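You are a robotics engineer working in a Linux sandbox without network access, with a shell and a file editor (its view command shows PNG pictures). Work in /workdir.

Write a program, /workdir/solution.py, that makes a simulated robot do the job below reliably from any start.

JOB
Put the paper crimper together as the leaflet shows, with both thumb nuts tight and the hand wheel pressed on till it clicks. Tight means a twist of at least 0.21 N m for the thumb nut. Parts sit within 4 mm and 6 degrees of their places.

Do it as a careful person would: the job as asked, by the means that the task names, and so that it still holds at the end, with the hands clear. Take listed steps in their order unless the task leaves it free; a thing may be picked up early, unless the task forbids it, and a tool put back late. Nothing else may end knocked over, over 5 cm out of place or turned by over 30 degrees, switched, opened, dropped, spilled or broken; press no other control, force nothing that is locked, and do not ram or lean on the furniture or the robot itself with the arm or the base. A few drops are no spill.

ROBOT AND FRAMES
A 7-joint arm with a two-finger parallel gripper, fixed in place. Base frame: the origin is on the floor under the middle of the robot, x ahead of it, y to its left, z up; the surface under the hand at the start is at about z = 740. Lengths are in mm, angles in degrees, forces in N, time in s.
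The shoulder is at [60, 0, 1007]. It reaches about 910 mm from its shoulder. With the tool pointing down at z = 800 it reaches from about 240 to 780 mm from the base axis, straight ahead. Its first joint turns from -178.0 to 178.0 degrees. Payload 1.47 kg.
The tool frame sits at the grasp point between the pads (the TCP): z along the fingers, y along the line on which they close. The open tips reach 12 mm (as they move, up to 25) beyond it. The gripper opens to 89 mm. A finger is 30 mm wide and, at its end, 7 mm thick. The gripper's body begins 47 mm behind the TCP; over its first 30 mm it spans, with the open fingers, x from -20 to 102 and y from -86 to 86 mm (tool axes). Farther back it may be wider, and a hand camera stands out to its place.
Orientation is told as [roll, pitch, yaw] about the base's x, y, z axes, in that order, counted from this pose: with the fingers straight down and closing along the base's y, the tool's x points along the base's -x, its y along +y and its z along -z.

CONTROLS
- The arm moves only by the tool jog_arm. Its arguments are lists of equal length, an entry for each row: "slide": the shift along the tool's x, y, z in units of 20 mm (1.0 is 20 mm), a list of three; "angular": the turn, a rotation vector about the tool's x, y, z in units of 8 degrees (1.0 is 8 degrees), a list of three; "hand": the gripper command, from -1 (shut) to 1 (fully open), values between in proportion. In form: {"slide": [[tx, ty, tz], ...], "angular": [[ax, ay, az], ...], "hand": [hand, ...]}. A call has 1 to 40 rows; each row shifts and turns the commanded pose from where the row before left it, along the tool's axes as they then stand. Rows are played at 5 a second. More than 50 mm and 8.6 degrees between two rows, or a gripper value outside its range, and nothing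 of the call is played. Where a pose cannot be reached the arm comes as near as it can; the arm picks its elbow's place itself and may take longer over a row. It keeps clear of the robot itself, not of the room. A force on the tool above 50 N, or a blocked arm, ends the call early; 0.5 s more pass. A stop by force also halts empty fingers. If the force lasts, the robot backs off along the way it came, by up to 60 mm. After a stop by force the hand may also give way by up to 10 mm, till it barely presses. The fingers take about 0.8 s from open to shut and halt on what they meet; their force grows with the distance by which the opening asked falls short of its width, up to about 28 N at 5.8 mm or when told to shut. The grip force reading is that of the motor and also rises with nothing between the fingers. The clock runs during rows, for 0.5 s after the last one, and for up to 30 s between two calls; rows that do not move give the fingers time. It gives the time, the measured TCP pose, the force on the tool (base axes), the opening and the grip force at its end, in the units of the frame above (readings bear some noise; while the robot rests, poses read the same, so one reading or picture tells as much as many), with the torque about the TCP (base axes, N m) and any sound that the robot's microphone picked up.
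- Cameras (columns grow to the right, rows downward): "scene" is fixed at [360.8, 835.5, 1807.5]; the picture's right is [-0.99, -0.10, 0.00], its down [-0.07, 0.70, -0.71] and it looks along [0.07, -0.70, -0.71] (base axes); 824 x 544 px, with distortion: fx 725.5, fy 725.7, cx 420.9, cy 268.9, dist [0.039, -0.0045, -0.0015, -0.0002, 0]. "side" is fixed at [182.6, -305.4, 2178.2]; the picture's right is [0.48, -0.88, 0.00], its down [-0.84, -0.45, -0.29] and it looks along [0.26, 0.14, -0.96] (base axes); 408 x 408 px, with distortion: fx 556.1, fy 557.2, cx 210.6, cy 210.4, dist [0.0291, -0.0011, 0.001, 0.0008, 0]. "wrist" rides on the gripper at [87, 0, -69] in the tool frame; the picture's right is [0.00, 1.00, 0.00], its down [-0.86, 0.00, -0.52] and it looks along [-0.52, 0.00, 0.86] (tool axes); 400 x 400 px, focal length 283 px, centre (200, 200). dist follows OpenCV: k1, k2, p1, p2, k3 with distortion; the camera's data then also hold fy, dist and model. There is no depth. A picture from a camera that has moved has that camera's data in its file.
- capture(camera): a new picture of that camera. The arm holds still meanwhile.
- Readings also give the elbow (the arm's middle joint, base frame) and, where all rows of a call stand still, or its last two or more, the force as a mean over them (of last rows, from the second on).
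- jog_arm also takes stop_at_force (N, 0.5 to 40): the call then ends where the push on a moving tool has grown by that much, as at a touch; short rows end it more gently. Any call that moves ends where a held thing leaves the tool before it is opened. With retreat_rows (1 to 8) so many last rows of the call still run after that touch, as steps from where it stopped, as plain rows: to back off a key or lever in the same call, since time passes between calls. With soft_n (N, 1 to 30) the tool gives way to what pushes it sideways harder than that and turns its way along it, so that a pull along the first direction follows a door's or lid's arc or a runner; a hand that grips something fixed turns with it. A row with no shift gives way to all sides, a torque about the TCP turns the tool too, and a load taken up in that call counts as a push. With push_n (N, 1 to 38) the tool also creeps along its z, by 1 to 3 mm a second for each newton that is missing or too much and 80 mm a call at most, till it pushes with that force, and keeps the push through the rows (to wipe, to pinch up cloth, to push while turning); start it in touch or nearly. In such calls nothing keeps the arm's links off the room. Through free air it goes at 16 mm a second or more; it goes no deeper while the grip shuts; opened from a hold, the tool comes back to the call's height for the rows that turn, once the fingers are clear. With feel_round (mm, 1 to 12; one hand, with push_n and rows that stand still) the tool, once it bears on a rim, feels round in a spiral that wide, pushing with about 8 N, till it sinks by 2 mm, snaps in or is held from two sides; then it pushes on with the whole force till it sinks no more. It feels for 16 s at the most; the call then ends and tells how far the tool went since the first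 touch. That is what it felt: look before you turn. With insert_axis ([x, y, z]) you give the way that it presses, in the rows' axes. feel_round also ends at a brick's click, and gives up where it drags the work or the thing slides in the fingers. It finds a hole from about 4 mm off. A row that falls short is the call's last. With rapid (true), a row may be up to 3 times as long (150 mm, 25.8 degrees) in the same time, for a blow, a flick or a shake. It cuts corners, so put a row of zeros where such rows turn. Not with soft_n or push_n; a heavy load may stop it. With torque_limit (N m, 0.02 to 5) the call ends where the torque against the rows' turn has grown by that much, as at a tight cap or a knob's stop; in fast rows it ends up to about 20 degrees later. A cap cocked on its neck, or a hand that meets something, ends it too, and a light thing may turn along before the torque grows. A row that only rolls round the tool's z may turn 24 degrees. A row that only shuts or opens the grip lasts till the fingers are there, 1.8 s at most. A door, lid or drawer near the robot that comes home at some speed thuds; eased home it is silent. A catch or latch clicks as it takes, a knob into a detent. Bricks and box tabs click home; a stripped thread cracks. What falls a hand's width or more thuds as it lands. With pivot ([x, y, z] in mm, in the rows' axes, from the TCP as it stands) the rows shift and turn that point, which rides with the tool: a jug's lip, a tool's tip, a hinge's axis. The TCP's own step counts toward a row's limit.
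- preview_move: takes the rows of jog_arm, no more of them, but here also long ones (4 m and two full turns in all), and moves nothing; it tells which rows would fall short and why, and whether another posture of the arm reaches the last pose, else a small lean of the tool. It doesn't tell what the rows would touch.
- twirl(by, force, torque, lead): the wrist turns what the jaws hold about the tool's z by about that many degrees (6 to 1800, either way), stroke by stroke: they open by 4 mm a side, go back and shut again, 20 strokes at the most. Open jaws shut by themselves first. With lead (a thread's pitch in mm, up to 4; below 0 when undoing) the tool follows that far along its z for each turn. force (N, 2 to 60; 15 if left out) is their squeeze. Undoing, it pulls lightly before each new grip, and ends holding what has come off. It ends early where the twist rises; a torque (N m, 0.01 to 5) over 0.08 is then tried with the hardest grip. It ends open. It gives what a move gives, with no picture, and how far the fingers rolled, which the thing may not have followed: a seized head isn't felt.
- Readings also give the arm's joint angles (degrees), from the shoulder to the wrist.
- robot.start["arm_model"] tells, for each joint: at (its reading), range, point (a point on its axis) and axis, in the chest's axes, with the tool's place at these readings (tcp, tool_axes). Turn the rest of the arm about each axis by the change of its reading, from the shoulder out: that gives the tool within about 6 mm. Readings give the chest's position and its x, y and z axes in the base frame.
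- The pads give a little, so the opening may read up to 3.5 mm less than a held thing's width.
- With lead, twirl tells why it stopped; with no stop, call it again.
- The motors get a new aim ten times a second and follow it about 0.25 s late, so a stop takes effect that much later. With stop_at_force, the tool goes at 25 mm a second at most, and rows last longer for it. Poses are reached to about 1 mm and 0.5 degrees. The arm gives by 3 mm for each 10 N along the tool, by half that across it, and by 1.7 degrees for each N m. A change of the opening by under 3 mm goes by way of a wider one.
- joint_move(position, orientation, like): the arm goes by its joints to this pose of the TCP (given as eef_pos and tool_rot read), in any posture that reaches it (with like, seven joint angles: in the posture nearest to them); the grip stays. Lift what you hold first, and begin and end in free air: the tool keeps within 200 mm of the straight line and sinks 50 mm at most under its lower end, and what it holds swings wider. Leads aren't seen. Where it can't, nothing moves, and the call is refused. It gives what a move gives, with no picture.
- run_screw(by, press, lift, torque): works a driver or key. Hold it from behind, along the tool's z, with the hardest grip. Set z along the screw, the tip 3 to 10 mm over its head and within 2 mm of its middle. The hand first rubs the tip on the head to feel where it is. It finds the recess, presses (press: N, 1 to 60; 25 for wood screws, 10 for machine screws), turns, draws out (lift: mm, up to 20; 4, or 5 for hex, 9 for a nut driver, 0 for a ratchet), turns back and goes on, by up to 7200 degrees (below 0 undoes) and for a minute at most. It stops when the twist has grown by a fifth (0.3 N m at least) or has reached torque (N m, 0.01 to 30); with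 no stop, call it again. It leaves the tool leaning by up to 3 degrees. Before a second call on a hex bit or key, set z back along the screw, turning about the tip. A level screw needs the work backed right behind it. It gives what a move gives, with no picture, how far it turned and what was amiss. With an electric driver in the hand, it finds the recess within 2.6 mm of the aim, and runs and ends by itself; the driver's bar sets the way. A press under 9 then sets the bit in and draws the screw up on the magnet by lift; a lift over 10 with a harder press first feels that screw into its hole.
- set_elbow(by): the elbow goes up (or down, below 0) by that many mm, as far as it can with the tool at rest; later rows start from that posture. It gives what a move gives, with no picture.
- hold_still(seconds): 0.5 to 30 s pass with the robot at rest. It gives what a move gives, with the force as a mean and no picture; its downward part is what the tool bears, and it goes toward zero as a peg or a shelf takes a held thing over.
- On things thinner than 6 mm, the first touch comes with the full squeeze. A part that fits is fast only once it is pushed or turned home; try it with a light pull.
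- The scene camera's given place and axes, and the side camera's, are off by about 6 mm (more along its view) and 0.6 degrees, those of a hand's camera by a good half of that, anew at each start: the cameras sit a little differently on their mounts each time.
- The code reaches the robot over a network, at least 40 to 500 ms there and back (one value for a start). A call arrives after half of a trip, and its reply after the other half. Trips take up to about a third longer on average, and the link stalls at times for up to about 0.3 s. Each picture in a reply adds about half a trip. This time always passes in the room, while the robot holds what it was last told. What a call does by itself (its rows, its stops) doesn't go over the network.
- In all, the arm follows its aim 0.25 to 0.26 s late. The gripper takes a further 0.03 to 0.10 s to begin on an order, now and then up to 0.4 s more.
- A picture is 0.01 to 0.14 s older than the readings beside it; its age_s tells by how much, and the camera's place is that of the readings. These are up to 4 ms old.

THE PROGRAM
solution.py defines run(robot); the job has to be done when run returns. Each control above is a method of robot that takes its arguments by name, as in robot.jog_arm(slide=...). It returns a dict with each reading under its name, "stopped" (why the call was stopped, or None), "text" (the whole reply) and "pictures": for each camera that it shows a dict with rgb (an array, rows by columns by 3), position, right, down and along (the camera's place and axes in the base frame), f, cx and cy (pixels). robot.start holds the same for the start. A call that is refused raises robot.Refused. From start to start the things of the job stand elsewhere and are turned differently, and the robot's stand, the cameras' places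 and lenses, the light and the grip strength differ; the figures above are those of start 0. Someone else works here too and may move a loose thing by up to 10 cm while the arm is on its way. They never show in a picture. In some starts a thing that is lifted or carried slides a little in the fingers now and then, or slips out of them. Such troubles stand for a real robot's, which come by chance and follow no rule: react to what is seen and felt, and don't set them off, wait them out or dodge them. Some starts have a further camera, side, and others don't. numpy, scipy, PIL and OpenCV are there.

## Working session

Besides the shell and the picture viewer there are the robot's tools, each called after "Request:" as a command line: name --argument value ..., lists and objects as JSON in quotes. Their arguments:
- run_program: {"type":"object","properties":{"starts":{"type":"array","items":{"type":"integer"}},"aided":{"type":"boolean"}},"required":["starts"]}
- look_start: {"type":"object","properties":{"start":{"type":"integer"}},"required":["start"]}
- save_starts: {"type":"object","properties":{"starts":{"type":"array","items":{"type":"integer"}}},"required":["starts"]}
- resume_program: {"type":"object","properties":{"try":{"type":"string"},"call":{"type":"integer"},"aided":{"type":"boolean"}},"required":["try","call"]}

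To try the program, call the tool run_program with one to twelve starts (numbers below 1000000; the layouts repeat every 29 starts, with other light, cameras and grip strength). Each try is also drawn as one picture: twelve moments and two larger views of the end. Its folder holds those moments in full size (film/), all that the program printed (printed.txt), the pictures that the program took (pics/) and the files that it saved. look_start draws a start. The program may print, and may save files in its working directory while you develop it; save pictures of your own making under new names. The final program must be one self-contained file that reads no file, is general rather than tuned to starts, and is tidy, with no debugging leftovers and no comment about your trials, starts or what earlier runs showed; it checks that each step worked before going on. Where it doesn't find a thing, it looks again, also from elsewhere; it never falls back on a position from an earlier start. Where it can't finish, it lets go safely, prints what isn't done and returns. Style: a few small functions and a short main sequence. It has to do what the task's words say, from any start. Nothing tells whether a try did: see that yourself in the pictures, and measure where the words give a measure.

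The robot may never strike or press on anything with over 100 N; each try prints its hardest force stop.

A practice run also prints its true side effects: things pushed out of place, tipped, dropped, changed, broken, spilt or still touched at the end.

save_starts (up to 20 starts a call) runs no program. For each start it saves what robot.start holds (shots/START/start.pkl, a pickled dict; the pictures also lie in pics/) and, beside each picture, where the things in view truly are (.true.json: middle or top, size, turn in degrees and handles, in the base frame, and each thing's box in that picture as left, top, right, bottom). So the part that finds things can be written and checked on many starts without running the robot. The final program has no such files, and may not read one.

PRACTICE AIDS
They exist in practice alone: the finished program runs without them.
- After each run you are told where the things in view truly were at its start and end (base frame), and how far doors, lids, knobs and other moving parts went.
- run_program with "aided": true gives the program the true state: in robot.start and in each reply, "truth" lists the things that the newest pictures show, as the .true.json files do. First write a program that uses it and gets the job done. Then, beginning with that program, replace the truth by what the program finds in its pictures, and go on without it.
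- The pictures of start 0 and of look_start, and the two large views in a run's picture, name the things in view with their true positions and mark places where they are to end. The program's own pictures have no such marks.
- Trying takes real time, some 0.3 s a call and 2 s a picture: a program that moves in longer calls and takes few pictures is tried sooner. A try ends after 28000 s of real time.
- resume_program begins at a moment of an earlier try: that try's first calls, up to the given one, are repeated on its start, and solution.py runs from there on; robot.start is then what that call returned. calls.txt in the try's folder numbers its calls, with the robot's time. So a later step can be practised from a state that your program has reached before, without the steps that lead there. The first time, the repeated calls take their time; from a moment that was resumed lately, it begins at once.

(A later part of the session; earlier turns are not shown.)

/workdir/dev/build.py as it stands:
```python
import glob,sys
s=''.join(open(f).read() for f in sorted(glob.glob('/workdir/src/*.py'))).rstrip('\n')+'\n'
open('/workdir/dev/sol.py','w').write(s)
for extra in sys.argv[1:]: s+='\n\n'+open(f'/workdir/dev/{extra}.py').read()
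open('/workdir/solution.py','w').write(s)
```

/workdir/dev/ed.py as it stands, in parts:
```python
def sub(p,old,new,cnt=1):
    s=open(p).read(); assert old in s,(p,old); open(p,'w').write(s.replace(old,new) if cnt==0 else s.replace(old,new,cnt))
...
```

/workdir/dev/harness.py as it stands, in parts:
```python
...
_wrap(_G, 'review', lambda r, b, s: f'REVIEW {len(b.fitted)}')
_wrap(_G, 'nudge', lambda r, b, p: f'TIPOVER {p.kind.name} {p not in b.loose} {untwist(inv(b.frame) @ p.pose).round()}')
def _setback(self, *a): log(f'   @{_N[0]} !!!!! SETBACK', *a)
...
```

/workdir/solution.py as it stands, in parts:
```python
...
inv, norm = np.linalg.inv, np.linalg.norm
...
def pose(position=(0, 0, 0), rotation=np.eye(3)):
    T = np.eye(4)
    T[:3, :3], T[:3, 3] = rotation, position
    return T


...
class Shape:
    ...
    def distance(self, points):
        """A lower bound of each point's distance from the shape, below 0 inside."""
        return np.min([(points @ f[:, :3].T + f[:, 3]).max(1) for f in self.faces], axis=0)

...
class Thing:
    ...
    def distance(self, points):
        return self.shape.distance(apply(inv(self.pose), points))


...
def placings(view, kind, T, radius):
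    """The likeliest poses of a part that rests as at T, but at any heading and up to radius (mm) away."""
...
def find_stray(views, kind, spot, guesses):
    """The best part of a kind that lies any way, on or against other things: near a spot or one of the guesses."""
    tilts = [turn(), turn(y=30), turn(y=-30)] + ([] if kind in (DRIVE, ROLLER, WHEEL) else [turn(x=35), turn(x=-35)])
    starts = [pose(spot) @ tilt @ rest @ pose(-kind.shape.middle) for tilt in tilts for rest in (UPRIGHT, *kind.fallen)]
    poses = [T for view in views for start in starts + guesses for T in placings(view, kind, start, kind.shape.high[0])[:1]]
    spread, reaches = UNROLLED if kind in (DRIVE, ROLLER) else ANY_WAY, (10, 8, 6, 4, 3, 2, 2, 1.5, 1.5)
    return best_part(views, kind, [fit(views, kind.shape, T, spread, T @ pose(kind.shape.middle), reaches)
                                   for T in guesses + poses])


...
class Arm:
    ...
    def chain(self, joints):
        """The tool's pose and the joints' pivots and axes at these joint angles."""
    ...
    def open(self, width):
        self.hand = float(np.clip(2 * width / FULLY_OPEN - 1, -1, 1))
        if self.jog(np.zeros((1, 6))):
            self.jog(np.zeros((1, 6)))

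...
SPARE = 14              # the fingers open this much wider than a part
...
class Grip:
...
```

```bash
cd /workdir && cat src/40_arm.py src/50_bench.py
```

```text
# ---------------------------------------------------------------- the arm

def camera_pose(picture):
    axes = np.transpose([picture["right"], picture["down"], picture["along"]])
    return pose(picture["position"], Rotation.from_matrix(axes).as_matrix())


class Arm:
    """The arm's joints, its plain moves, its fingers and its camera."""

    def __init__(self, robot):
        self.robot, self.reading = robot, robot.start
        model, chest = robot.start["arm_model"], robot.start["chest position"]
        self.zero, self.ranges = np.array(model["at"]), np.transpose(model["range"]).astype(float)
        self.pivots, self.axes = np.add(model["point"], chest), np.array(model["axis"])
        self.home = pose(np.add(model["tcp"], chest), np.transpose(model["tool_axes"]))
        self.ranges[0, [3, 5]] = 30, 5     # the elbow and the wrist stay a little bent
        self.aim, self.hand, self.mount, self.knocks = self.tool, 1., CAMERA_MOUNT, 0
        self.camera_offset = (camera_pose(robot.start["pictures"]["wrist"]) - self.tool @ CAMERA_MOUNT)[:3, 3]

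    @property
    def tool(self):
        tilt = Rotation.from_euler("xyz", self.reading["tool_rot"], degrees=True).as_matrix()
        return pose(self.reading["eef_pos"], tilt) @ FINGERS_DOWN

    @property
    def joints(self):
        return np.array(self.reading["joint angles"])

    @property
    def opening(self):
        return self.reading["gripper_width"]

    @property
    def force(self):
        return np.array(self.reading["force"])

    def chain(self, joints):
        """The tool's pose and the joints' pivots and axes at these joint angles."""
        turns = Rotation.from_rotvec(self.axes * (joints - self.zero)[:, None], degrees=True).as_matrix()
        T, pivots, axes = np.eye(4), [], []
        for R, pivot, axis in zip(turns, self.pivots, self.axes):
            pivots.append(apply(T, pivot))
            axes.append(T[:3, :3] @ axis)
            T = T @ pose(pivot - R @ pivot, R)
        return T @ self.home, np.array(pivots), np.array(axes)

    def posture(self, T):
        """The joint angles that put the tool at T with the elbow up, or None."""
        bearing = heading(np.c_[T[:2, 3] - self.pivots[0, :2]])
        joints = np.array([bearing, 15, 0, 100, 0, 70, bearing - heading(T)])
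        for _ in range(25):
            at, pivots, axes = self.chain(joints)
            error = np.r_[T[:3, 3] - at[:3, 3], 200 * Rotation.from_matrix(T[:3, :3] @ at[:3, :3].T).as_rotvec()]
            if norm(error) < .2:
                joints[6] = (joints[6] + 180) % 360 - 180
                return joints if np.all((joints > self.ranges[0] + 3) & (joints < self.ranges[1] - 3)) else None
            rates = np.c_[np.cross(axes, at[:3, 3] - pivots), 200 * axes].T * [1, 1, 0, 1, 1, 1, 1]
            step = np.degrees(rates.T @ np.linalg.solve(rates @ rates.T + 25 * np.eye(6), error))
            joints += step * min(1, 25 / np.abs(step).max())
        return None

    def move(self, T):
        """Goes by the joints to T, a long way in several legs: exact, but blind to touches."""
        goal = self.posture(T)
        if goal is None:
            raise Setback("a place is out of the arm's reach")
        for joints in np.linspace(self.joints, goal, int(np.abs(goal - self.joints).max() / 100) + 2)[1:-1]:
            self.go(self.chain(joints)[0], joints)
        self.go(T, goal)

    def go(self, T, joints):
        angles = Rotation.from_matrix((T @ FINGERS_DOWN)[:3, :3]).as_euler("xyz", degrees=True)
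        try:
            self.reading = self.robot.joint_move(position=T[:3, 3].tolist(), orientation=angles.tolist(),
                                                 like=joints.tolist())
        except self.robot.Refused as refusal:
            raise Setback(str(refusal)) from None
        self.aim = T
        if self.reading["stopped"]:
            self.aim = self.tool
            self.knocks += "left the tool" not in self.reading["stopped"]
            raise (Unfinished if self.knocks > 1 else Setback)(self.reading["stopped"])

    def jog(self, rows, **options):
        """Plays rows of shift (mm) and turn (degrees) along the tool's axes; tells if it was stopped."""
        rows = np.array(rows, float)
        self.reading = self.robot.jog_arm(slide=(rows[:, :3] / 20).tolist(), angular=(rows[:, 3:] / 8).tolist(),
                                          hand=[self.hand] * len(rows), **options)
        for row in rows:
            self.aim = self.aim @ twist(row)
        if self.reading["stopped"] or "push_n" in options:
            self.aim = self.tool
        return bool(self.reading["stopped"])

    def slide(self, position, touch, stride=4):
        """Takes the tool straight to a position; tells if a touch (N) or a lost part stopped it on the way."""
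        way = apply(inv(self.aim), position)
        count = int(np.clip(np.ceil(norm(way) / stride), 1, 40))
        return self.jog([[*way / count, 0, 0, 0]] * count, stop_at_force=touch)

    def rise(self, z):
        """Takes the tool straight up to a height; tells if it got there."""
        return z < self.tool[2, 3] or not self.slide([*self.tool[:2, 3], z], 15, stride=10)

    def open(self, width):
        self.hand = float(np.clip(2 * width / FULLY_OPEN - 1, -1, 1))
        if self.jog(np.zeros((1, 6))):
            self.jog(np.zeros((1, 6)))

    def twirl(self, torque, lead):
        """Screws on what the fingers hold, for a minute at most; tells if the torque was reached."""
        self.reading = self.robot.twirl(by=1080, force=15, torque=torque, lead=lead)
        self.aim, self.hand = self.tool, 2 * self.opening / FULLY_OPEN - 1
        return "torque asked for" in self.reading["text"]

    def look(self, screens=()):
        picture = self.robot.capture(camera="wrist")["pictures"]["wrist"]
        tool = pose(-self.camera_offset) @ camera_pose(picture) @ inv(CAMERA_MOUNT)
        return View(picture, tool, self.mount, self.opening, screens)


# ---------------------------------------------------------------- the bench

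HOLD = turn(x=180)      # fingers down, the camera toward +x
LIFT = 55               # the hand comes and goes this far over a part, clear of whatever else lies about
SPARE = 14              # the fingers open this much wider than a part
SURE = .6               # likeness from which a part counts as seen


def looking_down(x, y, height=430):
    return shift(x, y, TABLE + height) @ HOLD @ turn(z=90) @ inv(CAMERA_MOUNT)


def roller_rest(parts):
    """Where the rest stands under the rollers; beside a single roller it may be on either side."""
    places = [part.pose @ shift(0, s * 32, -part.height) for part in parts if part.height > 4 for s in SIDES]
    shared = [a for a, b in combinations(places, 2) if norm((a - b)[:3, 3]) < 12]
    return [Thing(ROLLER_REST, T) for T in shared or places]


class Bench:
    """What is known to be on the table, and the arm's ways round it."""

    def __init__(self, robot):
        self.arm, self.surveys = Arm(robot), 0
        self.frame = self.wall = None
        self.held = self.gripped = None      # in the tool's axes: the part, and how it looked when it was gripped
        self.width = self.origin = None      # the opening at which it was gripped, and where
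        self.fixed, self.rest, self.loose = [], [], []
        self.fitted = {}                     # the parts in their seats, by step

    @property
    def things(self):
        return [*self.fixed, *self.rest, *self.loose, *self.fitted.values()]

    @property
    def holds(self):
        return self.held is not None and abs(self.arm.opening - self.width) < 2.5

    def in_hand(self, tool):
        return [Thing(self.held.shape, tool @ self.held.pose, self.held.kind)] if self.held else []

    def movers(self, tool, opening, laden=True):
        return [Thing(hand_shape(round(opening)), tool)] + (self.in_hand(tool) if laden else [])

    def clearance(self, tool, opening, without=None, laden=True):
        """How far the hand and what it holds stay from the things."""
        return min([gap(mover, thing, 14) for mover in self.movers(tool, opening, laden)
                    for thing in self.things if thing is not without], default=14)

    def forearm_clearance(self, joints):
        pivots = self.arm.chain(joints)[1]
        return min([thing.distance(np.linspace(pivots[3], pivots[5], 6)).min() - 58 for thing in self.fixed], default=14)

    def room(self, tool, opening, without=None, laden=False):
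        """The least clearance on the way down to this pose; below 0 if the hand cannot be there."""
        if self.movers(tool, opening)[0].height < 1.5 or self.clearance(tool, opening, without, laden) < 0:
            return -1
        postures = [self.arm.posture(shift(z=z) @ tool) for z in (0, LIFT)]
        if any(joints is None for joints in postures) or np.abs(postures[0] - postures[1]).max() > 45:
            return -1
        stretch = .7 * (min(joints[3] for joints in postures) - 28)
        return min(stretch, *map(self.forearm_clearance, postures),
                   *(self.clearance(shift(z=z) @ tool, opening, without, laden) for z in (0, LIFT / 2, LIFT)))

    def headroom(self, joints):
        """The clearance of the whole arm, which is to keep high over the table too."""
        tool, opening = self.arm.chain(joints)[0], self.arm.opening
        lowest = min(mover.height for mover in self.movers(tool, opening))
        return min(self.clearance(tool, opening), self.forearm_clearance(joints), lowest - 38)

    def is_clear(self, postures):
        margin = min(12, self.headroom(postures[0]) - 2, max(self.headroom(postures[-1]) - 2, 1))
        for a, b in pairwise(postures):
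            count = int(np.abs((b - a) * [1, 1, 1, 1, .5, .6, .25]).max() / 1.5) + 3
            if any(self.headroom(joints) < margin for joints in np.linspace(a, b, count)[1:]):
                return False
        return True

    def travel(self, goal):
        """Takes the tool to the goal by the lowest route that is clear."""
        start = self.arm.tool
        for rise, inward in product((0, 30, 60, 100, 150, 210), (0, .4)):
            level = max(start[2, 3], goal[2, 3]) + rise
            raised = [pose(np.r_[-inward * T[:2, 3] / norm(T[:2, 3]), 1] * (level - T[2, 3])) @ T for T in (start, goal)]
            for over in ([], raised[:1], raised[1:], raised) if rise == 0 else (raised[:1], raised[1:], raised):
                postures = [self.arm.posture(T) for T in (*over, goal)]
                if all(joints is not None for joints in postures) and self.is_clear([self.arm.joints, *postures]):
                    for T in (*over, goal):
                        self.arm.move(T)
                    return
        raise Setback("the arm has no clear way")

    def look(self):
        return self.arm.look([*self.fixed, *self.fitted.values()])

    def look_from(self, tool):
        self.travel(tool)
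        return self.look()

    def explore(self):
        """Finds the frame, the leaflets and the wall, learns how the camera sits, and finds the parts."""
        for y in (0, 150, -150):
            frame = find_frame(view := self.look_from(looking_down(605, y)))
            if frame is not None and support([view], FRAME, frame) > .25:
                break
        else:
            raise Unfinished("the frame is not to be seen")
        high = [self.look_from(looking_down(605, frame[1, 3] + y)) for y in (240, 60, -120, -290)]
        close = [self.look_from(frame @ turn(z=yaw) @ shift(10, 0, 165) @ HOLD) for yaw in (-90, 0, 90)]
        self.arm.mount, self.frame = calibrate([view] + high + close, frame, rough_errors(close, frame))
        if support(close, FRAME, self.frame) < .45:
            raise Unfinished("the frame does not look as it should")
        self.wall = find_wall(high[-1], self.frame)
        leaflet = find_leaflet(high, self.frame[:3, 3] + (165, 0, 0))
        other = find_leaflet(high[:2], leaflet[:3, 3] + (0, 570, 0))
        self.fixed = [Thing(FRAME, self.frame), Thing(WALL, shift(0, self.wall, TABLE)), Thing(LEAFLET, leaflet)]
        self.fixed += [Thing(LEAFLET, other)] if support(high[:1], LEAFLET, other) > .4 else []
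        for view in high:
            view.screens += self.fixed
            self.note_parts([view])
        self.survey(self.frame[:2, 3])
        self.rest = roller_rest(self.loose)

    def on_frame(self, part):
        return np.abs(apply(inv(self.frame), part.middle)[:2]).max() < 72

    def missing(self):
        """The kinds of which not every part is accounted for."""
        known = [thing.kind for thing in (*self.things, self.held) if thing]
        return [kind for kind in KINDS if known.count(kind) < kind.count]

    def note(self, part):
        """Adds a part that is missing, if it is seen well and where nothing else is."""
        if part and part.score > SURE and part.kind in self.missing() and all(gap(part, t) > -2 for t in self.loose):
            self.loose.append(part)

    def note_parts(self, views):
        """Adds the missing parts that the views show on the table."""
        view = views[0]
        v, u = np.indices(view.rgb.shape[:2])
        x, y, _ = view.on_level(np.c_[u.ravel(), v.ravel()], TABLE).T.reshape(3, *u.shape)
        free = (x > 200) & (x < 1000) & (y > self.wall)
        for thing in view.screens + self.loose:
            free &= ~view.silhouette(thing, 2)
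        for part in sorted(find_parts(views, self.missing(), free, self.surveys > 0), key=lambda part: -part.score):
            self.note(part)

    def look_over(self, xy, height=360):
        """Looks straight down on a place, or from as near to that as the arm can."""
        if self.arm.hand < 1:
            self.arm.open(FULLY_OPEN)
        xy = np.clip(xy, (400, self.wall + 130), (740, 450))
        tools = [looking_down(*xy * share, height + z) for share, z in product((1, .95, .9, .8), (0, 30, 60, 100))]
        return self.look_from(next((tool for tool in tools if self.arm.posture(tool) is not None), tools[0]))

    def survey(self, near):
        """Looks over the table from one place after another, each time from others, till no part is missing."""
        places = np.array(list(product((720, 490), self.frame[1, 3] + np.array([-270, -50, 170]))))
        for xy in places[np.argsort(norm(places - near, axis=1))] + 30 * np.sin(np.array([2, 3.7]) * self.surveys):
            known = list(self.loose)
            with suppress(Setback):
                if self.missing():
                    self.note_parts([self.look_over(xy)])
                for part in [part for part in self.loose if part not in known and not part.upright]:
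                    self.inspect(part.middle[:2])
        self.surveys += 1

    def inspect(self, xy, kind=None, guesses=()):
        """Looks round a place from several sides and notes anew what lies there, a part of this kind in any way."""
        views = [self.look_over(xy)]
        for yaw in np.array([150, -90, 30, 90, -150, -30]) + 7 * self.surveys:
            with suppress(Setback):
                if len(views) < 4:
                    views.append(self.look_from(shift(*xy, TABLE + 170) @ turn(z=yaw) @ shift(55) @ HOLD))
        self.loose = [part for part in self.loose
                      if norm(part.middle[:2] - xy) > 110 or likeness(views, part.shape, part.pose) > SURE]
        self.note_parts(views)
        if kind in self.missing() and len(views) > 1:
            self.note(find_stray(views, kind, odd_spot(views, kind.shape, xy, self.things), guesses))

    def recheck(self, part):
        """Looks at a part from close by and corrects its pose; tells if it is there."""
        view, kind = self.look(), part.kind
        if view.shows(part.corners).mean() < .5:
            view = self.look_over(part.middle[:2], 260)
        rests = () if kind.raised else (None, *kind.fallen)     # one picture does not tell a roller's height
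        seen = part_on_table([view], kind, part.middle[:2], 20, rests, part.pose)
        if seen.score < (.45 if norm(seen.middle - part.middle) < 3 else SURE - .1 * bool(kind.raised)):
            return False
        twins = [seen.pose @ turn(z=yaw) for yaw in range(0, 360, min(kind.symmetry, 180))]
        part.pose = right_way_round(view, kind, min(twins, key=lambda T: norm(untwist(inv(part.pose) @ T)[3:])))
        return True

    def seen_in_hand(self, view, T, spread=IN_FINGERS):
        part = self.held
        T = fit([view], part.shape, view.tool @ T, spread, view.tool, (3, 2, 1.5, 1.5))
        return Thing(part.shape, inv(view.tool) @ T, part.kind, likeness([view], part.shape, T))

    def note_hold(self):
        """Looks at the part just gripped and notes how it sits; tells if that is as it was meant."""
        view, meant = self.arm.look(), self.held
        self.held = self.seen_in_hand(view, meant.pose, JUST_GRIPPED)
        self.gripped = self.seen_in_hand(view, self.held.pose)
        return self.gripped.score > .35 and np.abs(self.held.corners - meant.corners).max() < 3

    def check_hold(self):
        """It is a setback if the part no longer sits as it did when it was gripped."""
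        view, before = self.arm.look(), self.gripped
        now = max((self.seen_in_hand(view, shift(z=z) @ before.pose) for z in range(0, 13, 2)), key=lambda p: p.score)
        sunk, moved = (now.middle - before.middle)[2], np.abs(now.corners - before.corners).max()
        if not self.holds or now.score < .65 * before.score or sunk > 1.3 or moved > 1.2 + now.shape.high[0] / 40:
            raise Setback(f"the {now.kind.name} has slid in the fingers")

    def free_spots(self, part):
        """Places on the table in easy reach with room round them for the part, the nearest first."""
        spots = np.array(list(product(range(380, 700, 25), np.arange(self.wall + 110, self.frame[1, 3] + 200, 25))))
        space = np.min([thing.distance(np.insert(spots, 2, TABLE + 8, axis=1)) for thing in self.things], axis=0)
        reach = norm(spots - self.arm.pivots[0, :2], axis=1)
        spots = spots[(space > norm(part.shape.high[:2]) + 25) & (reach > 340) & (reach < 680)]
        return spots[np.argsort(norm(spots - self.arm.tool[:2, 3], axis=1))]
```

```bash
cd /workdir && cat src/60_work.py
```

```text
# ---------------------------------------------------------------- taking parts up and setting them down

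@dataclass
class Grip:
    pose: np.ndarray    # of the tool, in the part's axes
    width: float        # of the part between the pads
    opening: float      # with which the fingers come
    cost: float = 0
    fitting: bool = False


def fitting_grips(step):
    """The grips from straight above with which a part can be fitted."""
    kind = step.kind
    yaws = range(0, 360, {NUT: 30, WHEEL: 360}.get(kind, 180))
    asides = (0, -16, 16) if kind.shape.high[0] > 50 else (0,)
    height = kind.tip + tip_reach(kind.width)
    tools = [(turn(z=yaw) @ shift(step.offset + x, 0, height) @ HOLD, abs(x) / 2) for yaw, x in product(yaws, asides)]
    return [Grip(tool, kind.width, kind.width + spare, cost + SPARE - spare, fitting=True)
            for (tool, cost), spare in product(tools, (SPARE, SPARE / 2))]


def stances(part):
    """Axes through a part's middle with y across two of its faces and z as near upright as may be."""
    sides = [turn(z=yaw) for yaw in range(0, 360, 30 if part.kind is NUT else 90)] + [ON_SIDE, inv(ON_SIDE)]
    for y in [(part.pose @ side)[:3, 1] for side in sides]:
        if abs(y[2]) < .72:
            x = np.cross(y, UP) / norm(y[:2])
            yield pose(part.middle, np.c_[x, y, np.cross(x, y)])


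def outer_faces(part, stance):
    """Points, one to 4 square mm, on the two faces of a part that are outermost along a stance's y."""
    corners = apply(inv(stance), part.corners)
    low, high = corners.min(0) + 1, corners.max(0) - 1
    grid = np.mgrid[low[0]:high[0]:2, low[2]:high[2]:2].reshape(2, -1).T
    faces = [apply(stance, np.insert(grid, 1, y, axis=1)) for y in (low[1], high[1])]
    return [face[part.distance(face) < 0] for face in faces]


def pad_area(face, tool, width):
    x, _, z = apply(inv(tool), face).T
    return 4 * np.sum((np.abs(x) < 15) & (z < tip_reach(width)))


def grips_across(part, skews, leans, backs, depths=(None,), spares=(SPARE, SPARE / 2)):
    """Grips across any two faces of a part, however it lies: past its middle, or at depths under its top."""
    for stance in stances(part):
        corners, faces = apply(inv(stance), part.corners), outer_faces(part, stance)
        top, width = corners[:, 2].max(), np.ptp(corners[:, 1])
        for skew, depth, lean, back in product(skews[:3] if part.kind is NUT else skews, depths, leans, backs):
            span = np.ptp(apply(turn(z=-skew), corners)[:, 1])
            if span < min(width + 17, FULLY_OPEN - SPARE):
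                tool = (stance @ turn(z=skew) @ shift(-back, 0, top - (depth or min(top + 10, 2 * top - 3)))
                        @ turn(y=-lean) @ HOLD @ shift(np.clip(lean / 2, -15, 15), 0, -tip_reach(width)))
                if (area := min(pad_area(face, tool, width) for face in faces)) > 30:
                    cost = abs(lean) / 5 + abs(skew) / 3 + abs(back + 2) / 2 + 20 * abs(tool[2, 1]) + 500 / area
                    yield from (Grip(inv(part.pose) @ tool, width, span + spare, cost + SPARE - spare) for spare in spares)


def carrying_grips(part):
    """Leaning, askew or at one end, the hand reaches farther and into narrower places."""
    skews = [0] + [s * skew for skew in range(8, 41, 8) for s in SIDES]
    return list(grips_across(part, skews, (0, 10, 17, 25, 35, 44, 52, 59, 63), (-2, 3, 7, -8)))


def pinching_grips(part):
    """With the very tips, the hand gets hold of what sticks out of a nook."""
    backs = np.linspace(-1, 1, 7) * min(part.shape.high[0] + 6, 27)
    return list(grips_across(part, (0, 8, -8), range(-20, 61, 20), backs, (7, 11, 16, 22), (SPARE, SPARE / 2, 4)))


def landing(kind, tool, width):
    """The most upright way in which a part can be set down from a grip, and how far it then has to drop."""
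    for rest in RESTS:
        hand = Thing(hand_shape(round(width)), lying_at(kind, (0, 0), 0, rest) @ tool)
        if hand.height > -9 and abs(hand.pose[2, 1]) < .6:
            break
    return rest, max(2.5 - hand.height, 0)


def onward_grips(part, step):
    """The grips that fit an upright part, or that tip a fallen one by a quarter turn toward upright."""
    if part.upright:
        return fitting_grips(step)
    return [grip for grip in grips_across(part, (0,), (58,), (-3, 0, 3))
            if landing(part.kind, grip.pose, grip.width)[0][2, 2] > part.pose[2, 2] + .5]


def choose_grip(bench, part, grips, least):
    """The grip that leaves the hand most room at the least cost, or None."""
    best, most = None, -np.inf
    for grip in sorted(grips, key=lambda grip: grip.cost):
        if 24 - grip.cost > most:
            tool = part.pose @ grip.pose
            room = bench.room(tool, grip.opening, part)
            merit = 2 * min(room, 12) - grip.cost - abs(heading(tool)) / 60
            if room > least and merit > most and bench.clearance(tool, grip.width, part, laden=False) > 0:
                best, most = grip, merit
    return best


def take(bench, part, grip):
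    """Grips a part, unless a close look shows that it lies otherwise than was thought."""
    arm, expected = bench.arm, part.corners
    arm.open(grip.opening)
    bench.travel(shift(z=LIFT) @ part.pose @ grip.pose)
    if not bench.recheck(part):
        raise Setback(f"the {part.kind.name} is no longer there")
    tool = part.pose @ grip.pose
    if np.abs(part.corners - expected).max() > 6 or bench.room(tool, grip.opening, part) < 0:
        return False
    if norm((arm.tool - tool)[:2, 3]) > 10 or arm.hand == 1:
        arm.open(grip.opening)
        bench.travel(shift(z=LIFT) @ tool)
    arm.move(shift(z=LIFT - 15) @ tool)
    if arm.slide(tool[:3, 3] + (0, 0, 1.5), touch=5):
        raise Setback(f"the fingers met something beside the {part.kind.name}")
    arm.move(tool)
    arm.open(0)
    error = apply(inv(tool), arm.tool[:3, 3])
    bench.held = Thing(part.shape, shift(-error[0], 0, -error[2]) @ inv(grip.pose), part.kind)
    bench.width, bench.origin = arm.opening, tool[:2, 3]
    if not grip.width - 4.5 < arm.opening < grip.opening - 1 or grip.fitting and not bench.note_hold():
        bench.held = None
        arm.open(grip.opening)
        raise Setback(f"the fingers missed the {part.kind.name}")
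    bench.loose.remove(part)
    return True


def lift(bench):
    if not (bench.arm.rise(bench.arm.tool[2, 3] + LIFT) and bench.holds):
        raise Setback(f"the {bench.held.kind.name} has not come up")


def find_place(bench, step):
    """A pose on the table for the held part from which the step can go on, and the tool's pose for it."""
    arm, held = bench.arm, bench.held
    rest, drop = landing(held.kind, inv(held.pose), arm.opening)

    def tool_for(part):
        return shift(z=drop) @ part.pose @ inv(held.pose)

    def effort(part):
        joints = arm.posture(tool_for(part))
        return np.inf if joints is None else np.abs(joints - arm.joints).max()

    for xy in bench.free_spots(held):
        parts = [Thing(held.shape, lying_at(held.kind, xy, yaw, rest), held.kind) for yaw in range(0, 360, 20)]
        for part in sorted(parts, key=effort)[:6 if rest is UPRIGHT else None]:
            if bench.room(tool_for(part), arm.opening + SPARE, laden=True) > 8 and (
                    held.kind is not step.kind or choose_grip(bench, part, onward_grips(part, step), 8)):
                return part, tool_for(part)
    raise Unfinished(f"there is no room to set the {held.kind.name} down")


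def let_go(bench, spare, z):
    """Opens the fingers a little and rises to a height."""
    arm, bench.held = bench.arm, None
    if arm.hand == -1:
        arm.open(arm.opening + spare)
    if not arm.rise(z):
        raise Unfinished("the hand is caught")


def set_down(bench, step):
    arm, (part, tool) = bench.arm, find_place(bench, step)
    bench.travel(shift(z=LIFT) @ tool)
    arm.slide(tool[:3, 3] + (0, 0, 15), touch=4)
    if arm.tool[2, 3] < tool[2, 3] + 30:
        arm.slide(tool[:3, 3] - (0, 0, .5), touch=3, stride=2)
    bench.loose.append(part)
    let_go(bench, SPARE, tool[2, 3] + LIFT)


def is_on_edge(part):
    """The bridge plate is too long to be turned off its edge in the fingers."""
    return part.kind is BRIDGE and abs(part.pose[2, 1]) > .45 and part.height < 2


def freeing_moves(bench, part):
    """Twists of a part's top that tip it off its edge, or that take it to where the fingers can get round it."""
    if is_on_edge(part):
        yield np.r_[-25 * part.pose[:2, 2] / norm(part.pose[:2, 2]), 0, 0, 0, 0]
    for x, y, yaw in sorted(product(range(-32, 33, 8), range(-32, 33, 8), range(-40, 41, 20)), key=norm)[1:]:
        move = np.array([x, y, 0, 0, 0, yaw])
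        path = [Thing(part.shape, pose(part.top + (0, 0, 3)) @ twist(move * share) @ pose(-part.top) @ part.pose)
                for share in (.5, 1)]
        if all(gap(moved, thing) > 0 for moved in path for thing in bench.things if thing is not part) and any(
                bench.room(path[1].pose @ grip.pose, grip.opening, part) > 4
                for grip in grips_across(path[1], (0,), (0,), (0,), (14,))):
            yield move


def nudge(bench, part):
    """Presses the shut finger tips lightly on a part that they cannot grip, and drags it along."""
    arm, top = bench.arm, pose(part.top)
    tools = [turn(z=yaw) @ shift(x, 0, tip_reach(0)) @ HOLD for x, yaw in product((0, -8, 8), range(0, 360, 45))]
    for move in freeing_moves(bench, part):
        for tool in tools:
            if all(bench.room(top @ twist(move * share) @ tool, 0, part) > 2 for share in (0, .5, 1)):
                arm.open(0)
                bench.travel(shift(z=LIFT) @ top @ tool)
                bench.loose.remove(part)
                if arm.slide((top @ tool)[:3, 3] - (0, 0, 4), touch=2):
                    arm.jog([untwist(inv(tool) @ twist(move / 10) @ tool)] * 10, push_n=4)
                return


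def next_grip(bench, step, parts):
    """A part and a grip to go on with, or else one to bring it near or to move a neighbour away with."""
    beside = [other for other in bench.loose if other not in parts and any(gap(other, part) < 20 for part in parts)]
    choices = [*product([part for part in parts if part.kind is step.kind], [partial(onward_grips, step=step)]),
               *product([part for part in parts + beside if part.height < 8], [carrying_grips]),
               *product(parts, [pinching_grips])]
    for least, (part, grips) in product((3, 0), choices):
        if grip := choose_grip(bench, part, grips(part), least):
            return part, grip
    return parts[0], None


def fetch(bench, step):
    """Clears the frame of what has fallen on it, and ends with the step's part in a grip for fitting."""
    for _ in range(12):
        parts = sorted((part for part in bench.loose if part.kind is step.kind), key=lambda part: norm(part.middle))
        if not (parts := list(filter(bench.on_frame, bench.loose)) or parts):
            raise Setback(f"no {step.kind.name} is to be seen")
        part, grip = (parts[0], None) if is_on_edge(parts[0]) else next_grip(bench, step, parts)
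        if grip is None:
            nudge(bench, part)
            break
        if take(bench, part, grip):
            if grip.fitting:
                return
            lift(bench)
            set_down(bench, step)
    raise Setback(f"the {step.kind.name} could not be gripped")


# ---------------------------------------------------------------- fitting parts

TWISTS = 4 * [.32] + 2 * [.26]      # N m for a nut, call by call; less at last, should the pads slip on it
PITCH = .8
OVER_FRAME = TABLE + 155


def put_in(bench, step):
    """Brings the held part over its seat and lowers it in, feeling for the way if it catches."""
    arm = bench.arm
    seats = [bench.frame @ step.seat @ turn(z=yaw) for yaw in range(0, 360, step.kind.symmetry)]
    seat = min(seats, key=lambda seat: abs(heading(seat @ inv(bench.held.pose))))

    def tool_at(height):
        return shift(z=height) @ seat @ inv(bench.held.pose)

    def is_in():
        return arm.tool[2, 3] < tool_at(step.short + 4.2)[2, 3]

    lift(bench)
    bench.travel(tool_at(128 - step.seat[2, 3]))
    bench.check_hold()
    arm.move(tool_at(step.entry + 8))
    arm.move(tool_at(step.entry + 2))
    bench.check_hold()
    arm.move(tool_at(step.entry - 3))
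    if arm.force[2] < 4:
        arm.slide(tool_at(step.short - 1.5)[:3, 3], touch=6)
    if bench.holds and not is_in():
        arm.rise(arm.tool[2, 3] + 3)
        arm.jog(np.zeros((3, 6)), push_n=8, feel_round=4)
    if not (bench.holds and is_in()):
        raise Setback(f"the {step.kind.name} does not go in")


def screw_on(bench, step):
    arm, seat = bench.arm, bench.frame @ step.seat
    if not sits_in(bench.in_hand(arm.tool)[0], shift(z=5) @ seat):
        put_in(bench, step)
    home, bench.held = seat @ inv(bench.held.pose), None
    if not any(arm.twirl(torque, PITCH * (arm.tool[2, 3] > home[2, 3] - 1)) for torque in TWISTS):
        raise Unfinished("a thumb nut does not get tight")


def press_on(bench, step):
    """Pushes the wheel along the shaft till it clicks, and draws the roller back to the middle."""
    arm, seat = bench.arm, bench.frame @ step.seat

    def move_to(out):
        arm.move(seat @ shift(x=out) @ inv(bench.held.pose))
        return abs(arm.force @ seat[:3, 0])

    lift(bench)
    bench.travel(seat @ shift(step.entry + 20, 0, 25) @ inv(bench.held.pose))
    bench.check_hold()
    move_to(step.entry + 8)
    bench.check_hold()
    for out in range(step.entry + 4, -24, -2):
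        push = move_to(out)
        if (clicked := "snap" in arm.reading["text"]) or push > 20:
            break
    if not clicked:
        move_to(step.entry + 8)
        raise Setback("the hand wheel does not click")
    move_to(0)


def sits_in(part, seat):
    """Whether a part is within 3.5 mm and 6 degrees of a seat."""
    twins = (part.pose @ turn(z=yaw) for yaw in range(0, 360, 3 if part.kind is NUT else part.kind.symmetry))
    angle = min(norm(untwist(inv(seat) @ T)[3:]) for T in twins)
    return angle < 6 and norm(part.middle - apply(seat, part.shape.middle)) < 3.5


def is_seated(bench, step):
    """Looks at a seat from two sides, and tells if the part is in it."""
    kind, seat, views = step.kind, bench.frame @ step.seat, [bench.look()]
    y = apply(step.seat, kind.shape.middle)[1]
    side = y if abs(y) > 20 else -apply(inv(bench.frame), views[0].camera[:3, 3])[1]
    views.append(bench.look_from(bench.frame @ turn(z=np.copysign(90, side)) @ shift(abs(y) + 20, 0, 150) @ HOLD))
    yaws = (0, 10, 20) if kind is NUT else (0,)
    part = best_part(views, kind, [fit(views, kind.shape, seat @ turn(z=yaw), IN_SEAT) for yaw in yaws])
    return part.score > .45 and sits_in(part, seat)


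# ---------------------------------------------------------------- the job

@dataclass(eq=False)
class Step:
    kind: Kind
    fit: object         # how it is done
    seat: np.ndarray    # the part's pose in the frame's axes
    entry: int          # how far short of its seat the part first meets a narrow fit
    short: float = 0    # how far short of its seat the hand stops
    offset: float = 0   # where the part is held along its x, so that the hand clears the frame


STEPS = [*(Step(BLOCK, put_in, shift(0, s * 50, 18), 69, short=7) for s in SIDES),
         Step(DRIVE, put_in, shift(z=26.6) @ turn(z=90), 19),
         *(Step(BLOCK, put_in, shift(0, s * 50, 46), 41) for s in SIDES),
         Step(ROLLER, put_in, shift(z=54.6) @ turn(z=90), 19),
         *(Step(GUIDE, put_in, shift(s * 43, 0, 44), 9, offset=s * 5) for s in SIDES),
         Step(BRIDGE, put_in, shift(z=75) @ turn(z=90), 20),
         *(Step(NUT, screw_on, shift(*stud, 95), 12, short=6) for stud in STUDS),
         Step(WHEEL, press_on, shift(0, -81, 22.6) @ turn(z=-90), 14, offset=6)]


def free_hand(bench, step):
    """Rises from wherever the hand is and sets down what it holds; it lets go of what is stuck."""
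    if bench.holds and bench.arm.rise(OVER_FRAME):
        set_down(bench, step)
    else:
        let_go(bench, 9, OVER_FRAME)


def recover(bench, step, is_fast):
    """Frees the hand and looks for what has moved or fallen; tells if the step's part sits in its seat after all."""
    near, seat = bench.arm.tool[:2, 3], bench.frame @ step.seat
    guesses = [shift(z=z) @ seat for z in (0, 6, 14, 24)]
    way = [] if bench.origin is None else np.linspace(bench.origin, near, 2, endpoint=False)
    free_hand(bench, step)
    bench.inspect(near, step.kind, guesses)
    bench.survey(near)
    for xy in (bench.frame[:2, 3], *way, *(rest.middle[:2] for rest in bench.rest)):
        if step.kind in bench.missing():
            bench.inspect(xy, step.kind, guesses)
    seated = [part for part in bench.loose if is_fast and part.kind is step.kind and sits_in(part, seat)]
    bench.loose = [part for part in bench.loose if part not in seated]
    return bool(seated)


def carry_out(bench, step):
    """Does one step, and after a setback begins it again."""
    trouble, is_fast = None, step.fit is put_in
    for _ in range(14):
        try:
            if not (trouble and recover(bench, step, is_fast)):
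                fetch(bench, step)
                step.fit(bench, step)
                is_fast = True
                let_go(bench, 9, OVER_FRAME)
                if not is_seated(bench, step):
                    raise Setback(f"the {step.kind.name} is not in its place")
            bench.fitted[step] = Thing(step.kind.shape, bench.frame @ step.seat, step.kind)
            return
        except Setback as setback:
            trouble = setback
    raise Unfinished(trouble)


def review(bench, bridge):
    """A last look at the paper guides, which come off easily; to put one back, the bridge plate has to go."""
    for step in [step for step in bench.fitted if step.kind is GUIDE]:
        guide = bench.fitted.pop(step)
        if is_seated(bench, step):
            bench.fitted[step] = guide
    if GUIDE in bench.missing():
        bench.loose.append(bench.fitted.pop(bridge))


def steps_left(bench):
    return [step for step in STEPS if step not in bench.fitted]


def run(robot):
    bench, step = Bench(robot), STEPS[0]
    try:
        bench.explore()
        for _ in range(len(STEPS) + 6):
            for step in steps_left(bench)[:1]:
                carry_out(bench, step)
                if step.kind is BRIDGE:
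                    review(bench, step)
    except Exception as trouble:
        print(f"Stopped: {trouble}.")
    with suppress(Setback, Unfinished, robot.Refused):
        free_hand(bench, step)
        bench.travel(looking_down(500, 0))
    left = ", ".join(step.kind.name for step in steps_left(bench))
    print(f"Not fitted: {left}." if left else "The paper crimper is put together.")
```

```bash
cd /workdir && rm -rf v/src_nudge && cp -r src v/src_nudge && cp v/src_024/*.py src/ && sed -i "s/_wrap(_G, 'nudge', /_wrap(_G, 'tip_over' if 'tip_over' in _G else 'nudge', /" dev/harness.py && python dev/build.py && awk 'length>120{print FILENAME": "FNR": "length}' solution.py && python - <<'E'
import ast,re
s=open('/workdir/solution.py').read(); t=ast.parse(s)
names=set()
for n in ast.walk(t):
    if isinstance(n,(ast.FunctionDef,ast.ClassDef)): names.add(n.name)
    if isinstance(n,ast.ImportFrom) or isinstance(n,ast.Import): names|={a.asname or a.name for a in n.names}
for n in t.body:
    if isinstance(n,ast.Assign):
        for x in ast.walk(n.targets[0]):
            if isinstance(x,ast.Name): names.add(x.id)
print([n for n in names if len(re.findall(r'\b'+n+r'\b',s))<2])
print(len(s.split('\n')))
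E
sed -n '/^def tip_over/,/^def next_grip/p' solution.py
```

```text
solution.py: 599: 124
solution.py: 842: 121
solution.py: 874: 121
solution.py: 1070: 123
['run']
1415
def tip_over(bench, part):
    """Pushes the top of a part toward where its underside faces, so that it falls on that."""
    arm, corners = bench.arm, part.corners
    top, way = corners[corners[:, 2] > corners[:, 2].max() - 2].mean(0), turn(z=heading(-part.pose[:, 2:]))
    tools = [pose(top) @ way @ shift(-30, 0, tip_reach(0) - 6) @ turn(z=yaw) @ HOLD for yaw in range(0, 360, 45)]
    if grip := choose_grip(bench, part, [Grip(inv(part.pose) @ tool, 0, 0) for tool in tools], 3):
        tool = part.pose @ grip.pose
        arm.open(0)
        bench.travel(shift(z=LIFT) @ tool)
        if not arm.slide(tool[:3, 3], touch=4):
            arm.slide(tool[:3, 3] + 28 * way[:3, 0], touch=4)
        bench.loose.remove(part)


def next_grip(bench, step, parts):
```

```bash
cd /workdir && cat dev/ed.py && python - <<'E'
import sys; sys.path.insert(0,'dev')
from ed import *
sub(V,'''    poses = [T for view in views for start in starts + guesses for T in placings(view, kind, start, kind.shape.high[0])[:1]]
''','''    poses = [T for view, start in product(views, starts + guesses)
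             for T in placings(view, kind, start, kind.shape.high[0])[:1]]
''')
sub(B,'''        pivots = self.arm.chain(joints)[1]
        return min([thing.distance(np.linspace(pivots[3], pivots[5], 6)).min() - 58 for thing in self.fixed], default=14)
''','''        forearm = np.linspace(*self.arm.chain(joints)[1][[3, 5]], 6)
        return min([thing.distance(forearm).min() - 58 for thing in self.fixed], default=14)
''')
sub(B,'''            raised = [pose(np.r_[-inward * T[:2, 3] / norm(T[:2, 3]), 1] * (level - T[2, 3])) @ T for T in (start, goal)]
''','''            raised = [pose(np.r_[-inward * T[:2, 3] / norm(T[:2, 3]), 1] * (level - T[2, 3])) @ T
                      for T in (start, goal)]
''')
sub(W,'''                    yield from (Grip(inv(part.pose) @ tool, width, span + spare, cost + SPARE - spare) for spare in spares)
''','''                    for spare in spares:
                        yield Grip(inv(part.pose) @ tool, width, span + spare, cost + SPARE - spare)
''')
E
python dev/build.py && awk 'length>120{print FILENAME": "FNR": "length}' solution.py; python -c "import solution" && diff -r src v/src_024; tail -25 solution.py
```

```text
def sub(p,old,new,cnt=1):
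    s=open(p).read(); assert old in s,(p,old); open(p,'w').write(s.replace(old,new) if cnt==0 else s.replace(old,new,cnt))
def between(p,a,b,new):
    s=open(p).read(); i=s.index(a); j=s.index(b,i) if b else len(s); open(p,'w').write(s[:i]+new+s[j:])
G,M,V,A,B,W=('/workdir/src/'+n for n in ('10_geometry.py','20_models.py','30_vision.py','40_arm.py','50_bench.py','60_work.py'))
diff -r src/30_vision.py v/src_024/30_vision.py
292,293c292
<     poses = [T for view, start in product(views, starts + guesses)
<              for T in placings(view, kind, start, kind.shape.high[0])[:1]]
---
>     poses = [T for view in views for start in starts + guesses for T in placings(view, kind, start, kind.shape.high[0])[:1]]
diff -r src/50_bench.py v/src_024/50_bench.py
51,52c51,52
<         forearm = np.linspace(*self.arm.chain(joints)[1][[3, 5]], 6)
<         return min([thing.distance(forearm).min() - 58 for thing in self.fixed], default=14)
---
>         pivots = self.arm.chain(joints)[1]
>         return min([thing.distance(np.linspace(pivots[3], pivots[5], 6)).min() - 58 for thing in self.fixed], default=14)
84,85c84
<             raised = [pose(np.r_[-inward * T[:2, 3] / norm(T[:2, 3]), 1] * (level - T[2, 3])) @ T
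<                       for T in (start, goal)]
---
>             raised = [pose(np.r_[-inward * T[:2, 3] / norm(T[:2, 3]), 1] * (level - T[2, 3])) @ T for T in (start, goal)]
diff -r src/60_work.py v/src_024/60_work.py
58,59c58
<                     for spare in spares:
<                         yield Grip(inv(part.pose) @ tool, width, span + spare, cost + SPARE - spare)
---
>                     yield from (Grip(inv(part.pose) @ tool, width, span + spare, cost + SPARE - spare) for spare in spares)
            bench.fitted[step] = guide
    if GUIDE in bench.missing():
        bench.loose.append(bench.fitted.pop(bridge))


def steps_left(bench):
    return [step for step in STEPS if step not in bench.fitted]


def run(robot):
    bench, step = Bench(robot), STEPS[0]
    try:
        bench.explore()
        for _ in range(len(STEPS) + 6):
            for step in steps_left(bench)[:1]:
                carry_out(bench, step)
                if step.kind is BRIDGE:
                    review(bench, step)
    except Exception as trouble:
        print(f"Stopped: {trouble}.")
    with suppress(Setback, Unfinished, robot.Refused):
        free_hand(bench, step)
        bench.travel(looking_down(500, 0))
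    left = ", ".join(step.kind.name for step in steps_left(bench))
    print(f"Not fitted: {left}." if left else "The paper crimper is put together.")
```

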